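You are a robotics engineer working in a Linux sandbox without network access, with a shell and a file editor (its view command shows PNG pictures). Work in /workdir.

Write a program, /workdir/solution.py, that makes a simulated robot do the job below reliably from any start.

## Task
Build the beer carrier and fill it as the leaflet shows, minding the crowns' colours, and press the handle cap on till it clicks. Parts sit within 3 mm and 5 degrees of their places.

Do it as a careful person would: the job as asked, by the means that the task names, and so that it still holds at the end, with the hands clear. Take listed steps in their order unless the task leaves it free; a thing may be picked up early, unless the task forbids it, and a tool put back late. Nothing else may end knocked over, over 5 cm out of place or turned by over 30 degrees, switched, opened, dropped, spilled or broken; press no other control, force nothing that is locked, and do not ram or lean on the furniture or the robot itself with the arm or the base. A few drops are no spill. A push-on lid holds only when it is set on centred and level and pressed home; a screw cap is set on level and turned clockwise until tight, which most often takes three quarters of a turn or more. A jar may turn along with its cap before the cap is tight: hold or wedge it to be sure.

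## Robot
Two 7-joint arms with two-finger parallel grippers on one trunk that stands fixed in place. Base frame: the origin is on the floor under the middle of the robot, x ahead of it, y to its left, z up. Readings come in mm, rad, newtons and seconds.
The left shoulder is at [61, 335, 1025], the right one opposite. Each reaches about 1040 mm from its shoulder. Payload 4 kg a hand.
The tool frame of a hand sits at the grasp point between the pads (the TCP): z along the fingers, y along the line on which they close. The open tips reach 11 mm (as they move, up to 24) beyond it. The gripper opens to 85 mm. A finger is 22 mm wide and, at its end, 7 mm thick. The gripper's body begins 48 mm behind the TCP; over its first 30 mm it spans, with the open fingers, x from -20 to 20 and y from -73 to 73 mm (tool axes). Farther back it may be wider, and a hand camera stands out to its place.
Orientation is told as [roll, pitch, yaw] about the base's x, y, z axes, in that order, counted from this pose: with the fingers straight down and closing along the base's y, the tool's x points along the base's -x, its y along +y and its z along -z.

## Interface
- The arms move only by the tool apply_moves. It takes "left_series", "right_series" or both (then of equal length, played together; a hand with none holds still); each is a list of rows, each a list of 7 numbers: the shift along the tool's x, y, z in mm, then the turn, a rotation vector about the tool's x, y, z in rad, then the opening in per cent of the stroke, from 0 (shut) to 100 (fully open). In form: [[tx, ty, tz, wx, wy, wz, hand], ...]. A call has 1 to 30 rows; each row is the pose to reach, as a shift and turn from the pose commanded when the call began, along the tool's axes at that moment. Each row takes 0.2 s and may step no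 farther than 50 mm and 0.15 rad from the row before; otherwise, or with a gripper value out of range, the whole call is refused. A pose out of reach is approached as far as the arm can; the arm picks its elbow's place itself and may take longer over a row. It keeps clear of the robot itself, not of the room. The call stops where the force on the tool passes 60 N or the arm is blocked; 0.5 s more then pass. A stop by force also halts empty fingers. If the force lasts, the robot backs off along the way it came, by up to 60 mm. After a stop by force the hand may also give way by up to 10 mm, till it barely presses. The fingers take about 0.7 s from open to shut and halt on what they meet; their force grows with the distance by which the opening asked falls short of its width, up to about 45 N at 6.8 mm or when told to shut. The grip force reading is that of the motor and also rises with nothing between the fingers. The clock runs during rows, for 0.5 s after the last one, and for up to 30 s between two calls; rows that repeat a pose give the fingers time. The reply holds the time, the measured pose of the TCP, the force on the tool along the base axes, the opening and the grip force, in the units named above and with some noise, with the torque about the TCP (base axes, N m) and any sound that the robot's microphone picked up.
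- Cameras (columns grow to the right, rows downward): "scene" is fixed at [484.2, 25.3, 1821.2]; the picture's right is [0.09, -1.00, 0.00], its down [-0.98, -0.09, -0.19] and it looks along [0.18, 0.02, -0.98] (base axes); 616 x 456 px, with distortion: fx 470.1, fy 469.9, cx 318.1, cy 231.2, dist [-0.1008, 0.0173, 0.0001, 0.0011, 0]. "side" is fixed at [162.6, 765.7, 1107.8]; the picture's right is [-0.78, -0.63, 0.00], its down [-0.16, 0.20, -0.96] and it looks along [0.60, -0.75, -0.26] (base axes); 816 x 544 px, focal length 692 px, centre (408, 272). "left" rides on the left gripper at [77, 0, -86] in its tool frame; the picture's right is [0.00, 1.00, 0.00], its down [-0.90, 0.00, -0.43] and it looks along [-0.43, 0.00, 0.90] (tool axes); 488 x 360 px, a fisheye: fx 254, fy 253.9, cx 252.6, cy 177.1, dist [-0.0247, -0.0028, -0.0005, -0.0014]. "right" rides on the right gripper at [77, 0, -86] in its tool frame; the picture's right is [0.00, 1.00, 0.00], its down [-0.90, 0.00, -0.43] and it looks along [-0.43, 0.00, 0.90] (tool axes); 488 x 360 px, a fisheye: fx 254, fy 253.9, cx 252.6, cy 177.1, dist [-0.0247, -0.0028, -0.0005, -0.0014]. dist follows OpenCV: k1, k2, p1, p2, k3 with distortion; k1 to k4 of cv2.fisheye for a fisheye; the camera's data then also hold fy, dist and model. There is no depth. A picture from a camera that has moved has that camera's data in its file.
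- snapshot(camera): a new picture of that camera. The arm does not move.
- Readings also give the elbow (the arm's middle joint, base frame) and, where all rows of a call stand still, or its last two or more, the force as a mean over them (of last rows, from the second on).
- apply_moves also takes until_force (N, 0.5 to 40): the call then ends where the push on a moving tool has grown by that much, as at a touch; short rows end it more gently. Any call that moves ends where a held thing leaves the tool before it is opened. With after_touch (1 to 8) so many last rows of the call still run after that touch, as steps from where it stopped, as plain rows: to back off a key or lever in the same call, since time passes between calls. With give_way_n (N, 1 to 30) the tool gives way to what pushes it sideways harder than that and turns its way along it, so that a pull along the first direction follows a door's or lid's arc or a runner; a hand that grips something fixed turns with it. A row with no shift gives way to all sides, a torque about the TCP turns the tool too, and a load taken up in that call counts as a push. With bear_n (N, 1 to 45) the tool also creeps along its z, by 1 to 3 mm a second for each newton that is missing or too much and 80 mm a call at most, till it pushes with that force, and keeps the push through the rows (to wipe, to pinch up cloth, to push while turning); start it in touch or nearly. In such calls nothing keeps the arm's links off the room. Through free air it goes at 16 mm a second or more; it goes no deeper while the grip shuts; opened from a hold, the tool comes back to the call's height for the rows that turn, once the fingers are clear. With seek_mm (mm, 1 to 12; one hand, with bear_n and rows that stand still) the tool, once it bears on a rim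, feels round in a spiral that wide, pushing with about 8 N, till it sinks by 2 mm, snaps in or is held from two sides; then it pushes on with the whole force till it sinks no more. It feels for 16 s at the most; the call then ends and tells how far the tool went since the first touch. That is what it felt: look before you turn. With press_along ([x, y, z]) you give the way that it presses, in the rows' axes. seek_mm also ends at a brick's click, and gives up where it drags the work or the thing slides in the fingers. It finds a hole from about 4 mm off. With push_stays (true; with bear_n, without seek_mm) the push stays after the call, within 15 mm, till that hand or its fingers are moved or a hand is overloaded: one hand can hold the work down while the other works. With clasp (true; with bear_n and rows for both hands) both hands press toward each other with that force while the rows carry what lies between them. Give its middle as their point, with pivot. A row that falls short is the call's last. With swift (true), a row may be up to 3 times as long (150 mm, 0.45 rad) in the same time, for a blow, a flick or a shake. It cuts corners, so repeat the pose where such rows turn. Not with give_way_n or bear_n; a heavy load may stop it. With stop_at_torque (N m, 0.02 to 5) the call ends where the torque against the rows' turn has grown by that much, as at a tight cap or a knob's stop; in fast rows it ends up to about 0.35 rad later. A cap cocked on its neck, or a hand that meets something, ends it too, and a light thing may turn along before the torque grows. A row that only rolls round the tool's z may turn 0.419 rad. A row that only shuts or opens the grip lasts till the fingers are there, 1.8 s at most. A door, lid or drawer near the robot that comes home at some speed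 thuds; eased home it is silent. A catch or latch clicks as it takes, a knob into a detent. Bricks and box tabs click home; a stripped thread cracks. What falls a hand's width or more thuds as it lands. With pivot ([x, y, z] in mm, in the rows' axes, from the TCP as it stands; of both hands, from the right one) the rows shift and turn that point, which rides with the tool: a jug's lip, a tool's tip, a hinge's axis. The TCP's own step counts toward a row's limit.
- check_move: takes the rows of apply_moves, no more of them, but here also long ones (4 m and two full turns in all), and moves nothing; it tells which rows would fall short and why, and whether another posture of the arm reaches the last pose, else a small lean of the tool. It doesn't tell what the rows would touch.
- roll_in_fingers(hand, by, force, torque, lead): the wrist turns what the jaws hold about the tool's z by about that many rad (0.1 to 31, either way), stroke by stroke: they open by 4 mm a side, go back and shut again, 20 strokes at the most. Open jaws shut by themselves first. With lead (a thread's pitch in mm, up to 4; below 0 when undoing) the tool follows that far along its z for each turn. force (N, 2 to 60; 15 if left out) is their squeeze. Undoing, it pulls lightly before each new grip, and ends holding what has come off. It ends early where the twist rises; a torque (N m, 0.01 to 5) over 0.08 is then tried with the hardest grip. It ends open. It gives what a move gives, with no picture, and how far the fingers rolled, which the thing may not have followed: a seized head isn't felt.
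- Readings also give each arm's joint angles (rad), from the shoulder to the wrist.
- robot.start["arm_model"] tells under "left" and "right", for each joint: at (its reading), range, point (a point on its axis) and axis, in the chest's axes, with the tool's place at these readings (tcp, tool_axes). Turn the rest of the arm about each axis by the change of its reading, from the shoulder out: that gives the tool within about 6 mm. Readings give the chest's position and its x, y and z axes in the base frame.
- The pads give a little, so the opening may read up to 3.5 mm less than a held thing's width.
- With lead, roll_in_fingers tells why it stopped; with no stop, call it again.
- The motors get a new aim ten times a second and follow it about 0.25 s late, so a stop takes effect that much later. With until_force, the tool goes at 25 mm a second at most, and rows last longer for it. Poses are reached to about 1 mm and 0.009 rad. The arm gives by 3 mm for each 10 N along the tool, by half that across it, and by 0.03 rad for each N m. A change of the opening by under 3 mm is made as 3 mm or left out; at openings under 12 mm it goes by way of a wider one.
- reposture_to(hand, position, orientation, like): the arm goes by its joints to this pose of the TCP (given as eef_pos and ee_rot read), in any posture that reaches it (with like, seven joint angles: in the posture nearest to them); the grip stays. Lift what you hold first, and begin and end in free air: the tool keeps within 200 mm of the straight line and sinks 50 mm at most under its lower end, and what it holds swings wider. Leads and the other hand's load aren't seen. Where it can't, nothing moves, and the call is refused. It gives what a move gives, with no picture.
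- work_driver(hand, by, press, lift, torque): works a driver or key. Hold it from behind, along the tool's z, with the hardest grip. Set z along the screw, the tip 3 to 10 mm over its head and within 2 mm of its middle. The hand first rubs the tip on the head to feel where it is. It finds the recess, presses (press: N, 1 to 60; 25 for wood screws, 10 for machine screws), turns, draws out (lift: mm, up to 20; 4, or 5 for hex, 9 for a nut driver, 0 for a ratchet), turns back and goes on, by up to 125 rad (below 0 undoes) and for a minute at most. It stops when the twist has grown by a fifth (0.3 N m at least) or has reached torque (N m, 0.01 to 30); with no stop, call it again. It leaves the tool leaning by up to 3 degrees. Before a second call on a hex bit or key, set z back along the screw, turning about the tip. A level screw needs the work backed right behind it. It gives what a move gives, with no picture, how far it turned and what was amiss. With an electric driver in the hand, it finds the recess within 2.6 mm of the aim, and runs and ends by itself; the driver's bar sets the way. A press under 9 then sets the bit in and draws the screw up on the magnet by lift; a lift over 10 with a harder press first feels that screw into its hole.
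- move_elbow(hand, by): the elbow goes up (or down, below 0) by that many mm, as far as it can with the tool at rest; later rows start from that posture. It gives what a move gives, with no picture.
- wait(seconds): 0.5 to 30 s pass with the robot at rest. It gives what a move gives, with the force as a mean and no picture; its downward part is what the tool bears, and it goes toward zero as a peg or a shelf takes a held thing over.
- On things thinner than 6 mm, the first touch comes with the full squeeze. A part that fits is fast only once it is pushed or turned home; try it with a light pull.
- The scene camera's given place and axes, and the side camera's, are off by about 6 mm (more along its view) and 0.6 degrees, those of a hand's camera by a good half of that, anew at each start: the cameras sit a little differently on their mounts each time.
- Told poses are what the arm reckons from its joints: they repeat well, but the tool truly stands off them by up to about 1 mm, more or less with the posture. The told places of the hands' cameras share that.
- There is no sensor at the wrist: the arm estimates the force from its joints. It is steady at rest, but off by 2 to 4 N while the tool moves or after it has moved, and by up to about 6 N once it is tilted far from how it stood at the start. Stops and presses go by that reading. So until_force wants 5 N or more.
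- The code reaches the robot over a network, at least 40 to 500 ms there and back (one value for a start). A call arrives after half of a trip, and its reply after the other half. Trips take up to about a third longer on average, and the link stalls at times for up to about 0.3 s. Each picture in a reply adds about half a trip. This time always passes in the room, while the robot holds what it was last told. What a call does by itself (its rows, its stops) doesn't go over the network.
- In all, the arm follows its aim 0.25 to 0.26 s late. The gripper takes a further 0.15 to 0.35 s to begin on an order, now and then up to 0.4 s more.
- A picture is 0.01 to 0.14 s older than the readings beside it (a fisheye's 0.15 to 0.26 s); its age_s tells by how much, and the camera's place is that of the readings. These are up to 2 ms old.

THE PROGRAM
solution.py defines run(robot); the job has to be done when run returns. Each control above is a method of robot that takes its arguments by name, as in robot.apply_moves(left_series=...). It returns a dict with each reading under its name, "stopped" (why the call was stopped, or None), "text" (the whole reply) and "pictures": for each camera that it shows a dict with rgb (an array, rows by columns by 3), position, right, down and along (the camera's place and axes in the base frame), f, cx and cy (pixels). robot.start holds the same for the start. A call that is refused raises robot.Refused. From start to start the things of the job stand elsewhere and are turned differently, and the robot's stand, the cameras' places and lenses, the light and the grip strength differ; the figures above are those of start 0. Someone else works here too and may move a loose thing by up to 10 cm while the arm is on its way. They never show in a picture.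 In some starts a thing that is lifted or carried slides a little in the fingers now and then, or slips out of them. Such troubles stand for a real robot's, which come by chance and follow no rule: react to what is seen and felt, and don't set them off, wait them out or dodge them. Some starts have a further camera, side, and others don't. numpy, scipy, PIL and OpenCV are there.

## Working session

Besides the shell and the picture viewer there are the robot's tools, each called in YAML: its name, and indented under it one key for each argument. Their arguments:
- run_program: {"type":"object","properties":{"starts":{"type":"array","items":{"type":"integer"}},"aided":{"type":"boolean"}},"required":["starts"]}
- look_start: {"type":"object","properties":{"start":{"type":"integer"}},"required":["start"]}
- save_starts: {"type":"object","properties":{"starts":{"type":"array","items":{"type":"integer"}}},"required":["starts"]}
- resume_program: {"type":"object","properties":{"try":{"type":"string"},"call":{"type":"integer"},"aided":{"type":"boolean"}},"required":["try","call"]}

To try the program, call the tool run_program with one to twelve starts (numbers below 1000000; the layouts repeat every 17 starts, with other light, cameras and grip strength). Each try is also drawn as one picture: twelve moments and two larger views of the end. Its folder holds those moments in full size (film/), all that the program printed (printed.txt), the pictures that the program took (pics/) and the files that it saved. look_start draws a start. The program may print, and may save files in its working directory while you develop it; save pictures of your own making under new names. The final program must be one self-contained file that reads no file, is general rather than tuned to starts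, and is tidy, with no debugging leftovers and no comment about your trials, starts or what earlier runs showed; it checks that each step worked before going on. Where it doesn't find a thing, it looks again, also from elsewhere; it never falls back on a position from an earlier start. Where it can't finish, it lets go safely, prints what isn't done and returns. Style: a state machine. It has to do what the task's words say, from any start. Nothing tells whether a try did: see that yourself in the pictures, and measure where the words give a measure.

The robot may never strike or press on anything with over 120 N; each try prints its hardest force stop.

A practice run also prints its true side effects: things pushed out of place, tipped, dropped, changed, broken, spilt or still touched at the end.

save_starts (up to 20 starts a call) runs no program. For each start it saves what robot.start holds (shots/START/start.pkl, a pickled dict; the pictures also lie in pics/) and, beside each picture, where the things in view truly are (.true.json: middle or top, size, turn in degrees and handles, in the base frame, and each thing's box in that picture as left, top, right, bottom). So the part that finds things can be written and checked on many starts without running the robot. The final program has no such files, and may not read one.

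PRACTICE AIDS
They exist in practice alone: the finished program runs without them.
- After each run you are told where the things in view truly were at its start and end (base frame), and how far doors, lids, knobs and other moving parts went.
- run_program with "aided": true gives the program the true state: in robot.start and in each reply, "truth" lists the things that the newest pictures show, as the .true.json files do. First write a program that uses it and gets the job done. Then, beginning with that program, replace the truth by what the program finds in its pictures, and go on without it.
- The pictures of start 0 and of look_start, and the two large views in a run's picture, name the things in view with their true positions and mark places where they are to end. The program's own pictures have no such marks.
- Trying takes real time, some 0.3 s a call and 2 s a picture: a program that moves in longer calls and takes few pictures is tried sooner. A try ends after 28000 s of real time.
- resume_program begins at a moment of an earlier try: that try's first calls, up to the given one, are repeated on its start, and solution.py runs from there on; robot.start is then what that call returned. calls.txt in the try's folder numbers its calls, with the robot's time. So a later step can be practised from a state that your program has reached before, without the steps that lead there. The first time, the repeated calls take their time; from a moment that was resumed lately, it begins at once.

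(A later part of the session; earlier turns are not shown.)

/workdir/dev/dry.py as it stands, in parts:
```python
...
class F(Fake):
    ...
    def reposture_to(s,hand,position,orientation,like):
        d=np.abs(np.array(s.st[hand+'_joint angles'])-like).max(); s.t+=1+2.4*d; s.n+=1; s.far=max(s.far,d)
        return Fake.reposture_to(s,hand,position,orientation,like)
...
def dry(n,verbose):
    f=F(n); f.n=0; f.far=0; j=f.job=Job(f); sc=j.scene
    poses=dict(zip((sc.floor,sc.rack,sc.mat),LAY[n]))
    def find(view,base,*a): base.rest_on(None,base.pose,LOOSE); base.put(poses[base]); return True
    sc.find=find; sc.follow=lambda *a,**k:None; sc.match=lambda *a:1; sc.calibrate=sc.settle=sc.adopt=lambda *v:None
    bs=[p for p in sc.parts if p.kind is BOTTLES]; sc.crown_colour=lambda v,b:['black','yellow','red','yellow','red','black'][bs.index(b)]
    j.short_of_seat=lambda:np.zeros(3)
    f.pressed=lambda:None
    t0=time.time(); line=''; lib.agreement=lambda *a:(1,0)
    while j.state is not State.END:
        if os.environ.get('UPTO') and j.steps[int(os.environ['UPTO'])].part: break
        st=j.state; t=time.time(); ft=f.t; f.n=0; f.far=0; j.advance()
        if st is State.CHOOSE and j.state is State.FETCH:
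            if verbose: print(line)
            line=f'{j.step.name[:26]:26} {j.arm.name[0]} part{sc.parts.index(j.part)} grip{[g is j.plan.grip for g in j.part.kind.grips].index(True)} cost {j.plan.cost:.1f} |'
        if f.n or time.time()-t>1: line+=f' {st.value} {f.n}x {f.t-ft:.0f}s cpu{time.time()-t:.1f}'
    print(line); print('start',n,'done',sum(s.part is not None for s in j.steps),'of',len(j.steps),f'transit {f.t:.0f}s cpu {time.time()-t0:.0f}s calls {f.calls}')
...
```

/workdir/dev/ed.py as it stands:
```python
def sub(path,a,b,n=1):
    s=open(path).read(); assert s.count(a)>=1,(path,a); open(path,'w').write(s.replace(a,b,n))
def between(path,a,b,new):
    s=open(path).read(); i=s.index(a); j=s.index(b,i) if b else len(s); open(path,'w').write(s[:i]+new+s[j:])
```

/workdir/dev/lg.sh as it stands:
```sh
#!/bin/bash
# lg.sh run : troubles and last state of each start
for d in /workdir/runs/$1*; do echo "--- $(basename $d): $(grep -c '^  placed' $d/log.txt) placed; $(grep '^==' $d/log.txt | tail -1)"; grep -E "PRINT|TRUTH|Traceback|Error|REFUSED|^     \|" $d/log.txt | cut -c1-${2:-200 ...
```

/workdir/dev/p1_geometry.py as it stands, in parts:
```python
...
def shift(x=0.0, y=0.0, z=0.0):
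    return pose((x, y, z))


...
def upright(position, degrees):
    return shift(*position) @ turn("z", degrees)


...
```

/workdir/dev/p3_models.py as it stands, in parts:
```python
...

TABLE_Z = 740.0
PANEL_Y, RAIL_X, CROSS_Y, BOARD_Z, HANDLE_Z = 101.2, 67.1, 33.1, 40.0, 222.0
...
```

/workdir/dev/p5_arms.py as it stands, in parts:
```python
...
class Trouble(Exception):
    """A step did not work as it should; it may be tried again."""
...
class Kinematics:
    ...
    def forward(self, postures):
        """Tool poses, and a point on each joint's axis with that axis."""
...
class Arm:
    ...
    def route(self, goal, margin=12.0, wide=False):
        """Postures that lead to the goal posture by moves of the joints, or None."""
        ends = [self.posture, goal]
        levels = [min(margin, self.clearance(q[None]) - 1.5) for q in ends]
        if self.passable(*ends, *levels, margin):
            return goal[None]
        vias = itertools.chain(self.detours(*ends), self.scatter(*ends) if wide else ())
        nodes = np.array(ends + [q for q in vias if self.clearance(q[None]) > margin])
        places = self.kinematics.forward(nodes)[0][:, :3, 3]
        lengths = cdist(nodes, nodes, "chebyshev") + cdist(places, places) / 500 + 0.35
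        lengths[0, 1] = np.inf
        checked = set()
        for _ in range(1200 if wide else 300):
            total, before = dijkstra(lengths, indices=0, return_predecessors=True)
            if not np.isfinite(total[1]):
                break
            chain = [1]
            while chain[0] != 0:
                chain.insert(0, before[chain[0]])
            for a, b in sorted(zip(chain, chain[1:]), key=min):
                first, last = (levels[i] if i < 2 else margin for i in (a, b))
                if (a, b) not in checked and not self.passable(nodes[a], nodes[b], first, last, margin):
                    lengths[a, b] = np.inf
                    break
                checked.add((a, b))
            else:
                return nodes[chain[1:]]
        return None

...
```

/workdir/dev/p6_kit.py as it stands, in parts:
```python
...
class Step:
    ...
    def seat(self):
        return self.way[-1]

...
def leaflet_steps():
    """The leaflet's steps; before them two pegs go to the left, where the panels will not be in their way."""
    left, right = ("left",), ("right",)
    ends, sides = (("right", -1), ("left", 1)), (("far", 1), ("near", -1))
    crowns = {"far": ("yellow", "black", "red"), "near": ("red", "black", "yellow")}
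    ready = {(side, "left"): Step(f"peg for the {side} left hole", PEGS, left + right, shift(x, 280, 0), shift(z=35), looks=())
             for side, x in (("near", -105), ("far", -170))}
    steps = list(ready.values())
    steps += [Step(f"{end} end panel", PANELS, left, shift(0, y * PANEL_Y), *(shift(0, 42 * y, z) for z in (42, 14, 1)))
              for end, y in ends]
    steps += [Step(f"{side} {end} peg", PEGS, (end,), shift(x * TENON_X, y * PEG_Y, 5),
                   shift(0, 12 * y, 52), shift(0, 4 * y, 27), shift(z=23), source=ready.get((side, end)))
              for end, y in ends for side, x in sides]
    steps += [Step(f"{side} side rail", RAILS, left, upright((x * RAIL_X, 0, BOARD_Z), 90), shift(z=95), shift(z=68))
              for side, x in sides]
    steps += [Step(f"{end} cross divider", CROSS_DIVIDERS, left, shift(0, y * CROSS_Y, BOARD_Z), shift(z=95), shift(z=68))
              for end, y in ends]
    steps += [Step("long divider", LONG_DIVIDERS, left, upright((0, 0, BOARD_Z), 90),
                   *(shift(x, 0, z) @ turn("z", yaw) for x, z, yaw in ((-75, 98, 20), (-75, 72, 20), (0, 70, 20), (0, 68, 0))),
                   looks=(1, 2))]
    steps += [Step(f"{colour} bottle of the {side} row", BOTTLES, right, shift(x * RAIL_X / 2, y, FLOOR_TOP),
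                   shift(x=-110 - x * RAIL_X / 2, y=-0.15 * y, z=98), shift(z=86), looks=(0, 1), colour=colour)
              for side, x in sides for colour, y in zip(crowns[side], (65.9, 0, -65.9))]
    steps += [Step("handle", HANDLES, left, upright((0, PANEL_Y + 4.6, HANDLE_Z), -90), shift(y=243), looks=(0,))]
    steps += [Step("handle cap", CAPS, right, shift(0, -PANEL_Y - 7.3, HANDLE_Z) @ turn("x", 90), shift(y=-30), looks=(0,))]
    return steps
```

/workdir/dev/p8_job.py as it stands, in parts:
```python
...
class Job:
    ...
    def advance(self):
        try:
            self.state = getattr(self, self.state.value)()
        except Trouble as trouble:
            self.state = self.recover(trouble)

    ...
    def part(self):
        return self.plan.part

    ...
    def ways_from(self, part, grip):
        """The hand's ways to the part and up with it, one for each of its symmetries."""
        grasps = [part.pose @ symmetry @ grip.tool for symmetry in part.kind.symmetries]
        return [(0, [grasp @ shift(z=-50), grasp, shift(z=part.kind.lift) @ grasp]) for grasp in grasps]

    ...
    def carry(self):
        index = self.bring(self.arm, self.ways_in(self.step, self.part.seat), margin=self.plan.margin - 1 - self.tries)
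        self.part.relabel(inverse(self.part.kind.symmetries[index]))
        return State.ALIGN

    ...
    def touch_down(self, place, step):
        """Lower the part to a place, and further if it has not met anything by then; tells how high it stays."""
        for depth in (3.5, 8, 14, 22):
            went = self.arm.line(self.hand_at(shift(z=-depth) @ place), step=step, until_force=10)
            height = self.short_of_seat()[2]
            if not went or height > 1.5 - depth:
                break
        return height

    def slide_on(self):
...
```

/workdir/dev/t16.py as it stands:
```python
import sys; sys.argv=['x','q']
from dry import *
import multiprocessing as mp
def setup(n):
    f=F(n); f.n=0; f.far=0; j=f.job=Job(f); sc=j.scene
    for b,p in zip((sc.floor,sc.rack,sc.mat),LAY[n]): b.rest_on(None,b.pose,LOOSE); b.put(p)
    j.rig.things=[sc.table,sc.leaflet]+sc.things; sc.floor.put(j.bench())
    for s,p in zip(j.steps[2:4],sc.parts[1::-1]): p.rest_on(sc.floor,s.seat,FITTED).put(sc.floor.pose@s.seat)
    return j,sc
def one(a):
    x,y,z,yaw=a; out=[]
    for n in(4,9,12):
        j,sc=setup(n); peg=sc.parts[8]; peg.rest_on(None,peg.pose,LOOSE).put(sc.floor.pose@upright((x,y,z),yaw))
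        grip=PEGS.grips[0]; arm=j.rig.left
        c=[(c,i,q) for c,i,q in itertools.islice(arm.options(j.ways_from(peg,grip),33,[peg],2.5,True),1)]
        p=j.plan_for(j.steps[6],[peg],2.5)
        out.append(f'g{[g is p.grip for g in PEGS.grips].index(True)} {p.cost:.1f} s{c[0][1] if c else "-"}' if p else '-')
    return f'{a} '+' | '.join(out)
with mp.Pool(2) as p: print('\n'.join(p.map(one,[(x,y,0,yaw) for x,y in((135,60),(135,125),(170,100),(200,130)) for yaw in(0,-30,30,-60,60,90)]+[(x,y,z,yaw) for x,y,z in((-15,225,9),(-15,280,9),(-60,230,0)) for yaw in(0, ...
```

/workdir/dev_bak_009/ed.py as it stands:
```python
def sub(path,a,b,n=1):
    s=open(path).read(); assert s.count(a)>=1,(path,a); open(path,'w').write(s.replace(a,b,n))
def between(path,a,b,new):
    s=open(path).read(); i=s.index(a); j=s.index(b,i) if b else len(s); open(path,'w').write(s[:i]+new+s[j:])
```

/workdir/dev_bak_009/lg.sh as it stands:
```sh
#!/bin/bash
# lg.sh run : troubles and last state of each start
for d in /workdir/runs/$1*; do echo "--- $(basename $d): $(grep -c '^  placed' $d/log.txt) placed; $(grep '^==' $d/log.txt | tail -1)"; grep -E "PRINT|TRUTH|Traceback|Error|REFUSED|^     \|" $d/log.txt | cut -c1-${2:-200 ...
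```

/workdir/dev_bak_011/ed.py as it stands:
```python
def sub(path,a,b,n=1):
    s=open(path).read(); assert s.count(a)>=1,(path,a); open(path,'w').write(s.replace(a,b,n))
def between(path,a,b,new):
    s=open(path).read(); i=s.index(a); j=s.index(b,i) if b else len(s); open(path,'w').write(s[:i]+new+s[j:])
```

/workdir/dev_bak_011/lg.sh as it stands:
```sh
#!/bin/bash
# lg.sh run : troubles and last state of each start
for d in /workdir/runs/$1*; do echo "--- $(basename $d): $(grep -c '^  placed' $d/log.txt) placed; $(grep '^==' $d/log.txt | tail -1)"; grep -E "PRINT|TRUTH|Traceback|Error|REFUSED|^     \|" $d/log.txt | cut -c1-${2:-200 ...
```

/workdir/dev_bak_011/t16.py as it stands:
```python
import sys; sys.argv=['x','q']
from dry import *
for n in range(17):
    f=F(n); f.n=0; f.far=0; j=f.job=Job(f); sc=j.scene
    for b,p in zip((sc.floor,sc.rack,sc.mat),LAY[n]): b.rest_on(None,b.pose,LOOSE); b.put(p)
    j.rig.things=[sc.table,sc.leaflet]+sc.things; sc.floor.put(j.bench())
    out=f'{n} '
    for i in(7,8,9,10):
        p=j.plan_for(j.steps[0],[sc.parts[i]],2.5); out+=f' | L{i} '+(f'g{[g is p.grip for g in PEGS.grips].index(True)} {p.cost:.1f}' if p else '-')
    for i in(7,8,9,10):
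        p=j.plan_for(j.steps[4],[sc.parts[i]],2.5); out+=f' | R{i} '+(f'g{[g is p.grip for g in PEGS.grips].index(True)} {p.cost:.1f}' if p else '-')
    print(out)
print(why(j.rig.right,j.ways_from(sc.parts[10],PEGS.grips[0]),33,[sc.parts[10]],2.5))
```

```bash
cd /workdir/dev; python - <<'E'
from ed import *
between('t16.py','with mp.Pool',None,'''with mp.Pool(2) as p: print('\\n'.join(p.map(one,[(x,y,0,yaw) for x in(145,160,180) for y in(-40,0,40,80,120) for yaw in(0,15)])))
''')
sub('t16.py',"if p else '-')","if p else '-'+why(arm,j.ways_from(peg,grip)[:1],33,[peg],2.5))")
E
OMP_NUM_THREADS=1 python t16.py
```

```text
(145, -40, 0, 0) g0 2.7 s0 | -0:span | g0 2.6 s0
(145, -40, 0, 15) g0 4.4 s0 | g0 4.0 s0 | g0 3.9 s0
(145, 0, 0, 0) g0 2.6 s0 | g0 2.8 s0 | g0 2.6 s0
(145, 0, 0, 15) g0 2.7 s0 | g0 2.7 s0 | g0 2.6 s0
(145, 40, 0, 0) -0:hand-end panel -3.6 | -0:hand-end panel -3.6 | -0:hand-end panel -3.6
(145, 40, 0, 15) g0 3.5 s0 | g0 3.5 s0 | g0 3.5 s0
(145, 80, 0, 0) g0 3.6 s0 | g0 3.6 s0 | g0 3.6 s0
(145, 80, 0, 15) -0:hand-end panel -6.8 | -0:hand-end panel -6.8 | -0:hand-end panel -6.8
(145, 120, 0, 0) g0 2.7 s0 | g0 2.8 s0 | g0 2.6 s0
(145, 120, 0, 15) g0 2.7 s0 | g0 3.0 s0 | g0 2.6 s0
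(160, -40, 0, 0) g0 2.8 s0 | -0:span | g0 2.8 s0
(160, -40, 0, 15) g0 2.7 s0 | g0 2.7 s0 | g0 2.7 s0
(160, 0, 0, 0) g0 2.7 s0 | -0:span | g0 2.6 s0
(160, 0, 0, 15) g0 2.6 s0 | g0 2.6 s0 | g0 2.6 s0
(160, 40, 0, 0) g0 2.8 s0 | g0 3.2 s0 | g0 2.7 s0
(160, 40, 0, 15) g0 2.9 s0 | g0 2.9 s0 | g0 2.8 s0
(160, 80, 0, 0) g0 2.8 s0 | g0 3.1 s0 | g0 2.7 s0
(160, 80, 0, 15) g0 3.4 s0 | g0 3.4 s0 | g0 3.4 s0
(160, 120, 0, 0) g0 2.8 s0 | g0 3.0 s0 | g0 2.7 s0
(160, 120, 0, 15) g0 2.8 s0 | g0 3.0 s0 | g0 2.7 s0
(180, -40, 0, 0) -0:span | -0:span | -0:span
(180, -40, 0, 15) g0 2.7 s0 | g0 2.8 s0 | g0 2.6 s0
(180, 0, 0, 0) g1 3.1 s- | -0:span | -0:span
(180, 0, 0, 15) g0 2.7 s0 | g0 2.7 s0 | g0 2.6 s0
(180, 40, 0, 0) g0 3.0 s0 | -0:span | g0 3.0 s0
(180, 40, 0, 15) g0 2.6 s0 | g0 2.7 s0 | g0 2.6 s0
(180, 80, 0, 0) g0 3.1 s0 | -0:span | g0 3.0 s0
(180, 80, 0, 15) g0 2.9 s0 | g0 2.7 s0 | g0 2.8 s0
(180, 120, 0, 0) g0 3.0 s0 | -0:span | g0 3.0 s0
(180, 120, 0, 15) g0 2.8 s0 | g0 2.7 s0 | g0 2.7 s0
```

```bash
cd /workdir/dev; python - <<'E'
from ed import *
sub('p6_kit.py','left + right, shift(x, 280, 0), shift(z=35), looks=())\n             for side, x in (("near", -105), ("far", -170))}','left + right, spot, shift(z=35), looks=())\n             for side, spot in (("far", shift(148, 120)), ("near", upright((165, 15, 0), 15)))}')
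sub('p8_job.py','''            if not went or height > 1.5 - depth:
                break
        return height
''','''            if not went or height > 1.5 - depth:
                return height
        raise Trouble(f"the {self.part.name} meets nothing to stand on")
''')
sub('p3_models.py','TABLE_Z = 740.0','TABLE_Z, TABLE_FRONT = 740.0, 505.0')
sub('p5_arms.py','''        lengths[0, 1] = np.inf
''','''        lengths += (self.held is not None) * np.clip((TABLE_FRONT + 30 - places[:, 0]) / 60, 0, 1.5)
        lengths[0, 1] = np.inf
''')
sub('dry.py',"        d=np.abs(","""        A=getattr(s.job.rig,hand)
        if A.held:
            P=(A.kinematics.forward(A.posture+np.linspace(0,1,20)[:,None]*(like-A.posture))[0]@A.held.seat@shift(*A.held.solid.box.mean(0)))[:,:3,3]; L=np.linalg.norm(np.diff(P,axis=0),axis=1)
            s.carry+=np.array([L.sum(),L[P[1:,0]<510].sum()]); s.top=max(s.top,P[:,2].max())
        d=np.abs(""")
sub('dry.py',"f.n=0; f.far=0; j.advance()","f.n=0; f.far=0; f.carry=np.zeros(2); f.top=0; j.advance()")
sub('dry.py',"cpu{time.time()-t:.1f}'","cpu{time.time()-t:.1f}'+(f' len {f.carry[0]:.0f} off {f.carry[1]:.0f} top {f.top:.0f}' if f.carry[0] else '')")
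E
unset UPTO; (OMP_NUM_THREADS=1 python dry.py v 4 > /tmp/d0.txt 2>&1 &  OMP_NUM_THREADS=1 python dry.py v 9 > /tmp/d1.txt 2>&1; wait; cat /tmp/d0.txt; grep peg /tmp/d1.txt) | cut -c1-180
```

```text
 survey 3x 21s cpu0.2 set_floor 1x 4s cpu0.3 calibrate 14x 62s cpu2.1 read_crowns 1x 3s cpu0.1
peg for the far left hole  l part8 grip5 cost 0.8 | fetch 2x 6s cpu0.4 carry 2x 4s cpu0.2 len 498 off 0 top 893
peg for the near left hole r part10 grip5 cost 1.5 | fetch 2x 7s cpu0.2 carry 4x 13s cpu0.6 len 617 off 0 top 892
right end panel            l part1 grip1 cost 1.0 | fetch 1x 4s cpu0.1 carry 5x 10s cpu1.1 len 661 off 0 top 1031 align 3x 9s cpu1.2
left end panel             l part0 grip1 cost 0.6 | fetch 2x 5s cpu0.2 carry 3x 5s cpu0.6 len 444 off 0 top 1031
far right peg              r part9 grip0 cost 2.2 | fetch 3x 9s cpu0.5 carry 2x 3s cpu0.3 len 285 off 0 top 880 align 3x 8s cpu0.4
near right peg             r part7 grip1 cost 2.0 | fetch 3x 4s cpu0.3 carry 4x 9s cpu0.5 len 108 off 0 top 832 align 2x 7s cpu0.3
far left peg               l part8 grip0 cost 2.1 | fetch 4x 10s cpu0.9 carry 2x 4s cpu0.2 len 203 off 0 top 882 align 4x 15s cpu1.5
near left peg              l part10 grip0 cost 1.8 | fetch 7x 21s cpu0.9 carry 2x 4s cpu0.4 len 505 off 0 top 996 align 4x 15s cpu0.2
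far side rail              l part3 grip1 cost 0.9 | fetch 2x 5s cpu0.3 carry 2x 5s cpu0.5 len 428 off 0 top 987 align 2x 5s cpu0.2
near side rail             l part2 grip1 cost 0.8 | fetch 2x 6s cpu0.3 carry 5x 15s cpu2.6 len 712 off 0 top 1091 align 4x 11s cpu0.3
right cross divider        l part6 grip4 cost 1.4 | fetch 3x 7s cpu1.1 carry 5x 14s cpu1.9 len 656 off 0 top 1094 align 2x 8s cpu0.2
left cross divider         l part5 grip4 cost 1.1 | fetch 2x 5s cpu0.5 carry 3x 6s cpu1.6 len 589 off 0 top 1070 align 1x 1s cpu0.1
   NOWAY right now 30.0 0:OK 16 other | 5:OK 30 bottle | 6:OK 30 bottle | 7:OK 30 bottle | 9:OK 15 other | 10:OK 30 bottle | 11:OK 30 bottle | 14:OK 30 bottle | 15:OK 30 bottle | 1
long divider               l part4 grip1 cost 0.8 | fetch 3x 7s cpu0.8 carry 2x 5s cpu1.4 len 605 off 303 top 1081 align 0x 0s cpu9.8
yellow bottle of the far r r part12 grip1 cost 1.0 | fetch 3x 9s cpu0.3 carry 4x 10s cpu2.0 len 633 off 329 top 1088 align 3x 13s cpu0.3
black bottle of the far ro r part11 grip1 cost 0.3 | fetch 1x 2s cpu0.1 carry 2x 4s cpu1.3 len 530 off 235 top 1088 align 1x 1s cpu0.1
red bottle of the far row  r part13 grip1 cost 0.5 | fetch 1x 2s cpu0.1 carry 2x 4s cpu1.5 len 535 off 190 top 1047 align 1x 1s cpu0.1
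red bottle of the near row r part15 grip1 cost 0.7 | fetch 2x 4s cpu0.2 carry 3x 6s cpu1.5 len 695 off 280 top 1108 align 1x 2s cpu0.1
black bottle of the near r r part16 grip1 cost 0.7 | fetch 1x 3s cpu0.1 carry 2x 5s cpu1.5 len 715 off 303 top 1108 align 1x 1s cpu0.1
yellow bottle of the near  r part14 grip2 cost 1.3 | fetch 2x 3s cpu0.2 carry 3x 7s cpu2.6 len 551 off 143 top 1088 align 1x 1s cpu0.6
handle                     l part17 grip0 cost 3.2 | fetch 5x 16s cpu0.6 carry 4x 8s cpu3.2 len 868 off 507 top 1088 align 2x 8s cpu0.2 thread 1x 3s cpu0.2
handle cap                 r part18 grip0 cost 1.6 | fetch 3x 9s cpu0.4 carry 2x 5s cpu0.3 len 332 off 0 top 962 inspect 5x 17s cpu0.3
start 4 done 21 of 21 transit 505s cpu 60s calls 374
peg for the far left hole  l part8 grip5 cost 0.9 | fetch 2x 8s cpu0.3 carry 2x 4s cpu0.2 len 484 off 0 top 893
peg for the near left hole r part10 grip5 cost 1.5 | fetch 2x 5s cpu0.2 carry 3x 8s cpu0.4 len 472 off 0 top 935
far right peg              r part9 grip0 cost 2.2 | fetch 3x 8s cpu0.5 carry 2x 3s cpu0.3 len 273 off 0 top 880 align 2x 7s cpu0.3
near right peg             r part7 grip1 cost 2.0 | fetch 2x 3s cpu0.3 carry 3x 9s cpu0.5 len 98 off 0 top 832 align 2x 7s cpu0.3
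far left peg               l part8 grip0 cost 2.2 | fetch 4x 10s cpu0.8 carry 2x 4s cpu0.3 len 203 off 0 top 882 align 4x 13s cpu1.8
near left peg              l part10 grip0 cost 1.8 | fetch 6x 20s cpu0.9 carry 2x 5s cpu0.4 len 505 off 0 top 996 align 3x 14s cpu0.2
```

run_program:
  starts: [21,24,26,28]
  aided: true

```text
start 21: the program ran to its end; ended at 565 s after 258 calls; force stops 0; side effects: wj end0 is still touched; picture: runs/012_start21/film.png
truly, at the start (base frame, mm): carrier floor middle [660.0, 44.0, 752.0], turned -81.0 degrees; end panel middle [709.0, 464.0, 872.0], turned 2.0 degrees; end panel middle [711.0, 422.0, 872.0], turned 2.0 degrees; side rail middle [713.0, 380.0, 779.0], turned 2.0 degrees; side rail middle [714.0, 341.0, 779.0], turned 2.0 degrees; long divider middle [716.0, 302.0, 779.0], turned 2.0 degrees; cross divider middle [718.0, 263.0, 779.0], turned 2.0 degrees; cross divider middle [719.0, 224.0, 779.0], turned 2.0 degrees; locking peg middle [617.0, -174.0, 772.0], turned -89.0 degrees; locking peg middle [618.0, -226.0, 772.0], turned -89.0 degrees; locking peg middle [619.0, -278.0, 772.0], turned -89.0 degrees; locking peg middle [620.0, -330.0, 772.0], turned -89.0 degrees; stout beer bottle middle [706.0, -188.0, 834.0], turned -139.0 degrees; pale beer bottle middle [707.0, -278.0, 834.0], turned -114.0 degrees; amber beer bottle middle [708.0, -368.0, 834.0], turned -89.0 degrees; pale beer bottle middle [794.0, -187.0, 834.0], turned -64.0 degrees
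truly, at the end (base frame, mm): carrier floor middle [583.0, 15.0, 752.0], turned -89.0 degrees; end panel middle [582.0, 116.0, 863.0], turned 1.0 degrees; end panel middle [583.0, -88.0, 863.0], turned 0.0 degrees; side rail middle [713.0, 380.0, 779.0], turned 2.0 degrees; side rail middle [714.0, 341.0, 779.0], turned 2.0 degrees; long divider middle [716.0, 302.0, 779.0], turned 2.0 degrees; cross divider middle [718.0, 263.0, 779.0], turned 2.0 degrees; cross divider middle [719.0, 224.0, 779.0], turned 2.0 degrees; locking peg middle [617.0, -174.0, 772.0], turned -89.0 degrees; locking peg middle [728.0, 147.0, 764.0], turned -90.0 degrees; locking peg middle [619.0, -278.0, 772.0], turned -89.0 degrees; locking peg middle [748.0, 42.0, 764.0], turned -75.0 degrees; stout beer bottle middle [706.0, -188.0, 834.0], turned -139.0 degrees; pale beer bottle middle [707.0, -278.0, 834.0], turned -114.0 degrees; amber beer bottle middle [708.0, -368.0, 834.0], turned -89.0 degrees; pale beer bottle middle [794.0, -187.0, 834.0], turned -64.0 degrees
slide_on: the end panel does not slide home
slide_on: the end panel does not slide home
slide_on: the end panel does not slide home
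slide_on: the end panel does not slide home
slide_on: the end panel does not slide home
slide_on: the end panel does not slide home
slide_on: the end panel does not slide home
slide_on: the end panel does not slide home
Not done: left end panel, far right peg, near right peg, far left peg, near left peg, far side rail, near side rail, right cross divider, left cross divider, long divider, yellow bottle of the far row, black bottle of the far row, red bottle of the far row, red bottle of the near row, black bottle of the near row, yellow bottle of the near row, handle, handle cap
done 3 of 21

start 24: the program ran to its end; ended at 576 s after 291 calls; force stops 0; side effects: none; picture: runs/012_start24/film.png
truly, at the start (base frame, mm): carrier floor middle [672.0, 23.0, 752.0], turned -92.0 degrees; end panel middle [692.0, 450.0, 872.0], turned 7.0 degrees; end panel middle [698.0, 409.0, 872.0], turned 7.0 degrees; side rail middle [703.0, 367.0, 779.0], turned 7.0 degrees; side rail middle [708.0, 328.0, 779.0], turned 7.0 degrees; long divider middle [713.0, 290.0, 779.0], turned 7.0 degrees; cross divider middle [718.0, 251.0, 779.0], turned 7.0 degrees; cross divider middle [724.0, 212.0, 779.0], turned 7.0 degrees; locking peg middle [629.0, -174.0, 772.0], turned -95.0 degrees; locking peg middle [625.0, -225.0, 772.0], turned -95.0 degrees; locking peg middle [620.0, -277.0, 772.0], turned -95.0 degrees; locking peg middle [616.0, -329.0, 772.0], turned -95.0 degrees; stout beer bottle middle [716.0, -196.0, 834.0], turned -145.0 degrees; pale beer bottle middle [708.0, -286.0, 834.0], turned -120.0 degrees; amber beer bottle middle [700.0, -375.0, 834.0], turned -95.0 degrees; pale beer bottle middle [803.0, -204.0, 834.0], turned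 -70.0 degrees
truly, at the end (base frame, mm): carrier floor middle [597.0, 19.0, 752.0], turned -89.0 degrees; end panel middle [598.0, -84.0, 863.0], turned 1.0 degrees; end panel middle [597.0, 120.0, 863.0], turned 0.0 degrees; side rail middle [665.0, 19.0, 810.0], turned -90.0 degrees; side rail middle [708.0, 356.0, 766.0], turned 8.0 degrees; long divider middle [713.0, 289.0, 779.0], turned 7.0 degrees; cross divider middle [719.0, 250.0, 779.0], turned 7.0 degrees; cross divider middle [724.0, 212.0, 779.0], turned 7.0 degrees; locking peg middle [635.0, -94.0, 768.0], turned -89.0 degrees; locking peg middle [632.0, 132.0, 768.0], turned -90.0 degrees; locking peg middle [563.0, -95.0, 768.0], turned -89.0 degrees; locking peg middle [561.0, 131.0, 768.0], turned -90.0 degrees; stout beer bottle middle [716.0, -196.0, 834.0], turned -145.0 degrees; pale beer bottle middle [708.0, -286.0, 834.0], turned -120.0 degrees; amber beer bottle middle [700.0, -375.0, 834.0], turned -95.0 degrees; pale beer bottle middle [803.0, -204.0, 834.0], turned -70.0 degrees
carry: the side rail slipped out of the left hand
Not done: near side rail, right cross divider, left cross divider, long divider, yellow bottle of the far row, black bottle of the far row, red bottle of the far row, red bottle of the near row, black bottle of the near row, yellow bottle of the near row, handle, handle cap
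done 9 of 21

start 26: the program ran to its end; ended at 1558 s after 660 calls; force stops 0; side effects: none; picture: runs/012_start26/film.png
truly, at the start (base frame, mm): carrier floor middle [640.0, 16.0, 752.0], turned -95.0 degrees; end panel middle [713.0, 440.0, 872.0], turned 2.0 degrees; end panel middle [715.0, 398.0, 872.0], turned 2.0 degrees; side rail middle [716.0, 356.0, 779.0], turned 2.0 degrees; side rail middle [717.0, 317.0, 779.0], turned 2.0 degrees; long divider middle [718.0, 278.0, 779.0], turned 2.0 degrees; cross divider middle [719.0, 239.0, 779.0], turned 2.0 degrees; cross divider middle [720.0, 200.0, 779.0], turned 2.0 degrees; locking peg middle [638.0, -175.0, 772.0], turned -89.0 degrees; locking peg middle [639.0, -227.0, 772.0], turned -89.0 degrees; locking peg middle [640.0, -279.0, 772.0], turned -89.0 degrees; locking peg middle [640.0, -331.0, 772.0], turned -89.0 degrees; stout beer bottle middle [726.0, -189.0, 834.0], turned -139.0 degrees; pale beer bottle middle [728.0, -279.0, 834.0], turned -114.0 degrees; amber beer bottle middle [729.0, -369.0, 834.0], turned -89.0 degrees; pale beer bottle middle [814.0, -187.0, 834.0], turned -64.0 degrees
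truly, at the end (base frame, mm): carrier floor middle [602.0, 10.0, 752.0], turned -90.0 degrees; end panel middle [602.0, -92.0, 863.0], turned 0.0 degrees; end panel middle [602.0, 111.0, 864.0], turned 0.0 degrees; side rail middle [669.0, 10.0, 810.0], turned -90.0 degrees; side rail middle [535.0, 10.0, 810.0], turned -90.0 degrees; long divider middle [602.0, 10.0, 810.0], turned -90.0 degrees; cross divider middle [602.0, 44.0, 810.0], turned 0.0 degrees; cross divider middle [602.0, -23.0, 810.0], turned 0.0 degrees; locking peg middle [637.0, -104.0, 768.0], turned -90.0 degrees; locking peg middle [638.0, 123.0, 769.0], turned -90.0 degrees; locking peg middle [566.0, -104.0, 768.0], turned -90.0 degrees; locking peg middle [566.0, 123.0, 769.0], turned -90.0 degrees; stout beer bottle middle [635.0, 11.0, 849.0], turned -100.0 degrees; pale beer bottle middle [635.0, 79.0, 849.0], turned -34.0 degrees; amber beer bottle middle [635.0, -54.0, 849.0], turned -68.0 degrees; pale beer bottle middle [569.0, -57.0, 849.0], turned -106.0 degrees
lower: the bottle does not go down into its seat
fetch: the cap is not where it was
done 21 of 21

start 28: the program ran to its end; ended at 1479 s after 648 calls; force stops 0; side effects: none; picture: runs/012_start28/film.png
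truly, at the start (base frame, mm): carrier floor middle [677.0, 29.0, 752.0], turned -80.0 degrees; end panel middle [725.0, 445.0, 872.0], turned -2.0 degrees; end panel middle [723.0, 403.0, 872.0], turned -2.0 degrees; side rail middle [722.0, 361.0, 779.0], turned -2.0 degrees; side rail middle [721.0, 322.0, 779.0], turned -2.0 degrees; long divider middle [719.0, 283.0, 779.0], turned -2.0 degrees; cross divider middle [718.0, 244.0, 779.0], turned -2.0 degrees; cross divider middle [717.0, 205.0, 779.0], turned -2.0 degrees; locking peg middle [632.0, -170.0, 772.0], turned -90.0 degrees; locking peg middle [632.0, -222.0, 772.0], turned -90.0 degrees; locking peg middle [632.0, -274.0, 772.0], turned -90.0 degrees; locking peg middle [632.0, -326.0, 772.0], turned -90.0 degrees; stout beer bottle middle [720.0, -185.0, 834.0], turned -140.0 degrees; pale beer bottle middle [720.0, -275.0, 834.0], turned -115.0 degrees; amber beer bottle middle [720.0, -365.0, 834.0], turned -90.0 degrees; pale beer bottle middle [808.0, -185.0, 834.0], turned -65.0 degrees
truly, at the end (base frame, mm): carrier floor middle [597.0, 21.0, 752.0], turned -90.0 degrees; end panel middle [599.0, -81.0, 863.0], turned 0.0 degrees; end panel middle [596.0, 121.0, 864.0], turned 0.0 degrees; side rail middle [530.0, 21.0, 810.0], turned -89.0 degrees; side rail middle [664.0, 21.0, 810.0], turned -89.0 degrees; long divider middle [597.0, 21.0, 810.0], turned -90.0 degrees; cross divider middle [597.0, 54.0, 810.0], turned 0.0 degrees; cross divider middle [597.0, -12.0, 810.0], turned 0.0 degrees; locking peg middle [634.0, -92.0, 768.0], turned -89.0 degrees; locking peg middle [632.0, 135.0, 769.0], turned -90.0 degrees; locking peg middle [563.0, -93.0, 768.0], turned -89.0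 degrees; locking peg middle [560.0, 134.0, 769.0], turned -90.0 degrees; stout beer bottle middle [631.0, 22.0, 849.0], turned -100.0 degrees; pale beer bottle middle [630.0, 88.0, 849.0], turned -53.0 degrees; amber beer bottle middle [631.0, -44.0, 849.0], turned -51.0 degrees; pale beer bottle middle [565.0, -46.0, 849.0], turned -106.0 degrees
carry: the right arm can't get there
check: the yellow bottle of the far row is 4.0 mm short of its seat
thread: the handle does not go through
done 21 of 21
```

View /workdir/runs/012_start26/film.png

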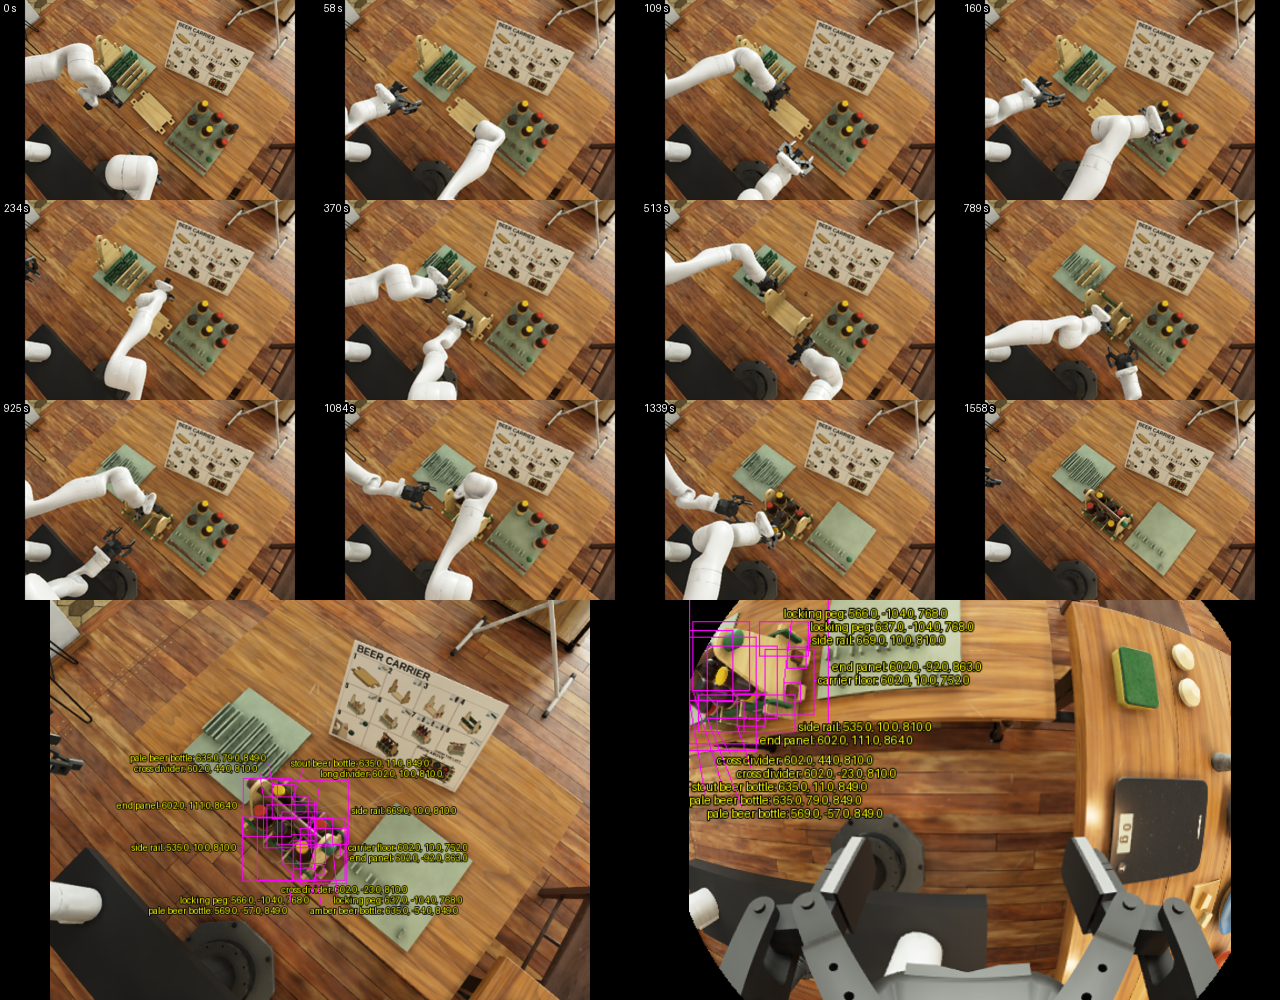

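```bash
cd /workdir/dev; ./lg.sh 012 230 14; L=/workdir/runs/012_start21/log.txt; awk '/== align.*left end panel/{f=1} f' $L | head -42 | cut -c1-200
```

```text
--- 012_start21: 3 placed; == give_up @254 t531 left end panel
  TRUTH #62 amber beer bottle at [708.0, -368.0, 834.0] off [-4.  1. -0.] yaw -89.0 tilt 0
  TRUTH #79 pale beer bottle at [794.0, -187.0, 834.0] off [ 2. -3. -0.] yaw -64.0 tilt 0 ; stout beer bottle at [706.0, -188.0, 834.0] off [ 1. -3. -0.] yaw -139.0 tilt 0
  #85 reposture_to REFUSED it found no way there; nothing moved
  #111 reposture_to REFUSED it found no way there; nothing moved
  #113 reposture_to REFUSED it found no way there; nothing moved
  #115 reposture_to REFUSED it found no way there; nothing moved
  #117 reposture_to REFUSED it found no way there; nothing moved
PRINT slide_on: the end panel does not slide home
  TRUTH #174 end panel at [582.0, -97.0, 863.0] off [-3. -9. -2.] yaw 0.0 tilt 5 ; pale beer bottle at [794.0, -187.0, 834.0] off [ 2. -3. -0.] yaw -64.0 tilt 0 ; stout beer bottle at [706.0, -188.0, 834.0] off [ 1. -3. -0.] yaw -
  TRUTH #179 pale beer bottle at [794.0, -187.0, 834.0] off [ 2. -3. -0.] yaw -64.0 tilt 0 ; stout beer bottle at [706.0, -188.0, 834.0] off [ 1. -3. -0.] yaw -139.0 tilt 0
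PRINT Not done: left end panel, far right peg, near right peg, far left peg, near left peg, far side rail, near side rail, right cross divider, left cross divider, long divider, yellow bottle of the far row, black bottle of the fa
--- 012_start24: 9 placed; == give_up @289 t572 near side rail
  TRUTH #59 locking peg at [629.0, -174.0, 772.0] off [-1. -4. -0.] yaw -95.0 tilt 0 ; pale beer bottle at [708.0, -286.0, 834.0] off [-1. -4.  0.] yaw -120.0 tilt 0 ; pale beer bottle at [803.0, -204.0, 834.0] off [-2. -4.  0.] y
  TRUTH #64 amber beer bottle at [700.0, -375.0, 834.0] off [-3.  3. -1.] yaw -95.0 tilt 0 ; pale beer bottle at [708.0, -286.0, 834.0] off [-2.  2. -1.] yaw -120.0 tilt 0 ; pale beer bottle at [803.0, -204.0, 834.0] off [-4. -1. 
  TRUTH #81 locking peg at [629.0, -174.0, 772.0] off [-1. -4. -1.] yaw -95.0 tilt 0 ; pale beer bottle at [708.0, -286.0, 834.0] off [-0. -4. -1.] yaw -120.0 tilt 0 ; stout beer bottle at [716.0, -196.0, 834.0] off [-2. -4. -1.] 
  TRUTH #94 locking peg at [629.0, -174.0, 772.0] off [-1. -4. -1.] yaw -95.0 tilt 0 ; locking peg at [763.0, 34.0, 764.0] off [ 1. -4. -0.] yaw -75.0 tilt 0 ; pale beer bottle at [708.0, -286.0, 834.0] off [-0. -4. -1.] yaw -120.
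  TRUTH #113 carrier floor at [597.0, 18.0, 752.0] off [ 2. -4. -1.] yaw -90.0 tilt 0 ; locking peg at [629.0, -174.0, 772.0] off [-1. -4. -1.] yaw -95.0 tilt 0 ; locking peg at [763.0, 34.0, 764.0] off [ 1. -4. -0.] yaw -75.0 til
  TRUTH #118 locking peg at [629.0, -174.0, 772.0] off [-1. -4. -1.] yaw -95.0 tilt 0 ; locking peg at [763.0, 34.0, 764.0] off [ 1. -4. -0.] yaw -75.0 tilt 0 ; pale beer bottle at [708.0, -286.0, 834.0] off [-0. -4. -1.] yaw -120
  TRUTH #160 locking peg at [763.0, 34.0, 764.0] off [ 1. -4. -0.] yaw -75.0 tilt 0 ; pale beer bottle at [803.0, -204.0, 834.0] off [-3. -3. -0.] yaw -70.0 tilt 0 ; stout beer bottle at [716.0, -196.0, 834.0] off [-3. -3.  0.] ya
  TRUTH #185 locking peg at [763.0, 34.0, 764.0] off [ 1. -4. -0.] yaw -75.0 tilt 0 ; pale beer bottle at [708.0, -286.0, 834.0] off [-3. -3. -0.] yaw -120.0 tilt 0
  TRUTH #227 locking peg at [563.0, -97.0, 768.0] off [ 1. -4. -1.] yaw -89.0 tilt 0 ; locking peg at [763.0, 34.0, 764.0] off [ 1. -4. -0.] yaw -75.0 tilt 0 ; pale beer bottle at [708.0, -286.0, 834.0] off [-3. -3. -0.] yaw -120.
  TRUTH #235 locking peg at [763.0, 34.0, 764.0] off [ 1. -4. -0.] yaw -75.0 tilt 0 ; pale beer bottle at [708.0, -286.0, 834.0] off [-3. -3. -0.] yaw -120.0 tilt 0
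  TRUTH #239 pale beer bottle at [708.0, -286.0, 834.0] off [-3. -3. -0.] yaw -120.0 tilt 0
  TRUTH #249 end panel at [599.0, -85.0, 863.0] off [ 1. -3. -2.] yaw 1.0 tilt 0 ; locking peg at [564.0, -96.0, 768.0] off [ 2. -3. -1.] yaw -89.0 tilt 0 ; pale beer bottle at [708.0, -286.0, 834.0] off [-3. -3. -0.] yaw -120.0 t
  TRUTH #257 pale beer bottle at [708.0, -286.0, 834.0] off [-3. -3. -0.] yaw -120.0 tilt 0
     | stopped (left hand): the held thing left the tool; the commanded pose is now the measured one
--- 012_start26: 20 placed; == inspect @649 t1529 handle cap
  TRUTH #62 pale beer bottle at [814.0, -187.0, 834.0] off [-1. -4.  1.] yaw -64.0 tilt 0
  TRUTH #79 locking peg at [640.0, -279.0, 772.0] off [ 4.  1. -0.] yaw -89.0 tilt 0 ; pale beer bottle at [728.0, -279.0, 834.0] off [ 4.  0. -0.] yaw -114.0 tilt 0
  #108 reposture_to REFUSED it found no way there; nothing moved
  #110 reposture_to REFUSED it found no way there; nothing moved
  #112 reposture_to REFUSED it found no way there; nothing moved
  #114 reposture_to REFUSED it found no way there; nothing moved
  TRUTH #476 pale beer bottle at [635.0, 80.0, 849.0] off [ 1.  5. -1.] yaw -35.0 tilt 0
PRINT lower: the bottle does not go down into its seat
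  TRUTH #489 amber beer bottle at [491.0, -43.0, 944.0] off [-2.  1. -3.] yaw -68.0 tilt 3
  TRUTH #517 amber beer bottle at [635.0, -53.0, 849.0] off [-3.  5. -0.] yaw -68.0 tilt 0
  TRUTH #530 amber beer bottle at [635.0, -53.0, 849.0] off [-2.  6. -1.] yaw -68.0 tilt 0
  TRUTH #584 end panel at [602.0, -93.0, 864.0] off [-2. -3.  0.] yaw 0.0 tilt 1
  TRUTH #605 end panel at [602.0, -93.0, 864.0] off [3. 2. 1.] yaw 0.0 tilt 1 ; pale beer bottle at [569.0, -56.0, 849.0] off [3. 2. 0.] yaw -106.0 tilt 0
PRINT fetch: the cap is not where it was
--- 012_start28: 21 placed; == inspect @637 t1447 handle cap
  TRUTH #79 amber beer bottle at [720.0, -365.0, 834.0] off [-3.  2. -2.] yaw -90.0 tilt 0 ; stout beer bottle at [720.0, -185.0, 834.0] off [-3. -1. -2.] yaw -140.0 tilt 0
  TRUTH #158 pale beer bottle at [808.0, -185.0, 834.0] off [-4. -2. -2.] yaw -65.0 tilt 0 ; stout beer bottle at [720.0, -185.0, 834.0] off [-3. -1. -1.] yaw -140.0 tilt 0
PRINT carry: the right arm can't get there
  TRUTH #425 pale beer bottle at [630.0, 89.0, 849.0] off [-1.  1. -5.] yaw -53.0 tilt 0
PRINT check: the yellow bottle of the far row is 4.0 mm short of its seat
  TRUTH #459 pale beer bottle at [808.0, -185.0, 834.0] off [-3. -2. -1.] yaw -65.0 tilt 0
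  TRUTH #509 amber beer bottle at [631.0, -44.0, 849.0] off [-2.  3. -2.] yaw -51.0 tilt 0 ; stout beer bottle at [631.0, 23.0, 849.0] off [-2.  3. -1.] yaw -100.0 tilt 0
PRINT thread: the handle does not go through
     | heard: snap
  TRUTH #634 pale beer bottle at [565.0, -46.0, 849.0] off [-1. -5. -1.] yaw -106.0 tilt 0
== align @147 t354 left end panel
  #148 apply l t356 [580.9 170.9 985.9] F [0.7, 1.4, -1.2] M [-0.35, 0.21, 0.21] gap 8.8 rows 6 [-9.5 -0.  26.3] {'until_force': 10} 
  FIT 0151_23 floor moved [0.7 0.1 0.5 | 0.0 0.0 0.0] 0.94/235 0.98/179 ; end panel moved [-2.6 -0.1 -0.7 | 0.4 0.9 0.1] 0.91/112 0.56/39 cpu 0.6
  err end panel [-1.5 -0.2 -0.1] ; floor [-0.3 -0.7 -1. ]
  #152 apply l t360 [583.3 170.2 986.6] F [-0.7, 1.4, -1.0] M [-0.47, 0.05, -0.03] gap 8.8 rows 1 [3.4 0.1 0.5] {'until_force': 10} 
  #153 apply l t361 [584.2 170.3 973.6] F [-0.4, 2.4, 0.1] M [-0.48, -0.12, -0.07] gap 8.8 rows 3 [-4.2 -0.1 12.3] {'until_force': 10} 
== slide_on @153 t361 left end panel
  #154 apply l t363 [583.7 170.  973.3] F [-3.2, 2.3, 7.8] M [-0.42, 0.01, -0.09] gap 8.8 rows 4 [-1.5 -0.   4.3] {'until_force': 10} 
  short [ 1.02 41.29  0.4 ]
  #155 apply l t364 [583.8 169.3 973.4] F [-1.3, 1.8, 1.0] M [-0.24, -0.32, 0.02] gap 8.8 rows 1 [ 1.3  1.  -3.9]  
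  #156 apply l t369 [584.8 129.2 971.9] F [0.0, 9.4, -0.6] M [1.51, 0.04, -0.01] gap 11.7 rows 20 [-0.1 49.   0.3] {'until_force': 10} 
  short [-0.57 15.88 -0.83]
PRINT slide_on: the end panel does not slide home
== back_out @156 t369 left end panel
  #157 apply l t373 [ 584.5  170.6 1015.2] F [1.0, 1.1, -2.0] M [-0.37, 0.01, 0.09] gap 8.8 rows 20 [ 13.6 -49.7 -39.9] {'until_force': 25} 
== align @157 t373 left end panel
  FIT 0160_24 floor moved [2.4 -6.2 1.3 | 0.0 -0.0 0.2] 0.95/255 0.63/177 ; end panel moved [1.2 -0.0 -0.2 | 0.0 -0.8 -0.2] 1.00/114 0.74/39 cpu 0.9
  err end panel [-0.3  0.3 -0.9] ; floor [-1.6 -0.4 -2.3]
  #161 apply l t378 [ 584.6  164.2 1016.2] F [0.9, 1.3, -2.6] M [-0.32, 0.1, 0.15] gap 8.8 rows 2 [ 0.9  6.5 -0.5] {'until_force': 10} 
  #162 apply l t380 [584.5 163.6 987.5] F [0.9, 0.2, -1.1] M [-0.32, 0.15, 0.12] gap 8.8 rows 6 [-9.5 -0.2 26.4] {'until_force': 10} 
  FIT 0165_25 floor moved [-0.1 -0.4 -0.1 | 0.0 -0.0 0.1] 0.97/245 0.61/177 ; end panel moved [-0.3 -0.1 -0.2 | 0.0 -0.6 -0.1] 0.92/112 0.84/37 cpu 0.7
  err end panel [ 1.4  0.1 -1.2] ; floor [-1.5 -0.  -2.2]
  #166 apply l t384 [584.7 163.5 988. ] F [0.5, 0.2, -0.4] M [-0.35, 0.1, 0.02] gap 8.8 rows 1 [-0.1  0.6  0.1] {'until_force': 10} 
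  #167 apply l t385 [584.3 163.6 974.3] F [1.2, 0.6, 0.3] M [-0.43, 0.14, 0.07] gap 8.8 rows 3 [-4.5 -0.1 12.2] {'until_force': 10} 
== slide_on @167 t385 left end panel
  #168 apply l t387 [585.  163.4 973.1] F [1.0, 0.8, 4.2] M [-0.32, 0.3, 0.06] gap 8.8 rows 4 [-1.6 -0.   4.2] {'until_force': 10} 
  short [-1.35 42.22 -0.89]
  #169 apply l t388 [584.3 161.9 973.4] F [1.3, 0.2, 2.0] M [-0.17, 0.13, 0.05] gap 8.8 rows 1 [ 1.   1.  -2.6]  
  #170 apply l t392 [584.2 130.  972.1] F [0.8, -0.1, 0.2] M [0.01, -0.04, 0.14] gap 8.8 rows 20 [ 0.2 49.   0.4] {'until_force': 10} STOP stopped in row 18 (left hand): the force on the tool changed 
  short [-1.88 25.91 -0.26]
PRINT slide_on: the end panel does not slide home
== back_out @170 t392 left end panel
  #171 apply l t396 [ 584.9  160.9 1015.9] F [-1.0, 1.3, -3.6] M [-0.43, -0.1, 0.07] gap 8.8 rows 16 [ 14.4 -33.3 -39.4] {'until_force': 25} 
== align @171 t396 left end panel
  FIT 0174_26 floor moved [0.6 -6.9 0.1 | 0.0 0.1 -0.1] 0.93/262 0.46/180 ; end panel moved [-0.3 -0.0 1.7 | -0.3 0.2 0.2] 1.00/114 0.81/32 cpu 0.6
  err end panel [-0.5  0.  -0.1] ; floor [-1.2  0.9 -2.3]
  TRUTH #174 end panel at [582.0, -97.0, 863.0] off [-3. -9. -2.] yaw 0.0 tilt 5 ; pale beer bottle at [794.0, -187.0, 834.0] off [ 2. -3. -0.] yaw -64.0 tilt 0 ; stout beer bottle at [706.0, -188.0, 
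  #175 apply l t400 [ 585.1  153.7 1016.5] F [-0.2, 0.7, -1.0] M [-0.34, 0.07, 0.2] gap 8.8 rows 2 [ 1.6  7.1 -1.4] {'until_force': 10} 
  #176 apply l t402 [585.7 155.5 988.4] F [0.0, 0.0, -2.0] M [-0.19, -0.2, 0.21] gap 8.8 rows 6 [-9.6 -0.  26.3] {'until_force': 10} 
  FIT 0179_27 floor moved [-0.7 -0.4 0.6 | 0.1 0.0 -0.1] 0.98/251 0.51/183 ; end panel moved [0.4 -0.1 -0.3 | -0.0 -0.8 0.0] 0.96/112 0.98/45 cpu 0.6
  err end panel [ 1.  -0.2 -1.2] ; floor [-0.5  1.4 -2.9]
  TRUTH #179 pale beer bottle at [794.0, -187.0, 834.0] off [ 2. -3. -0.] yaw -64.0 tilt 0 ; stout beer bottle at [706.0, -188.0, 834.0] off [ 1. -3. -0.] yaw -139.0 tilt 0
```

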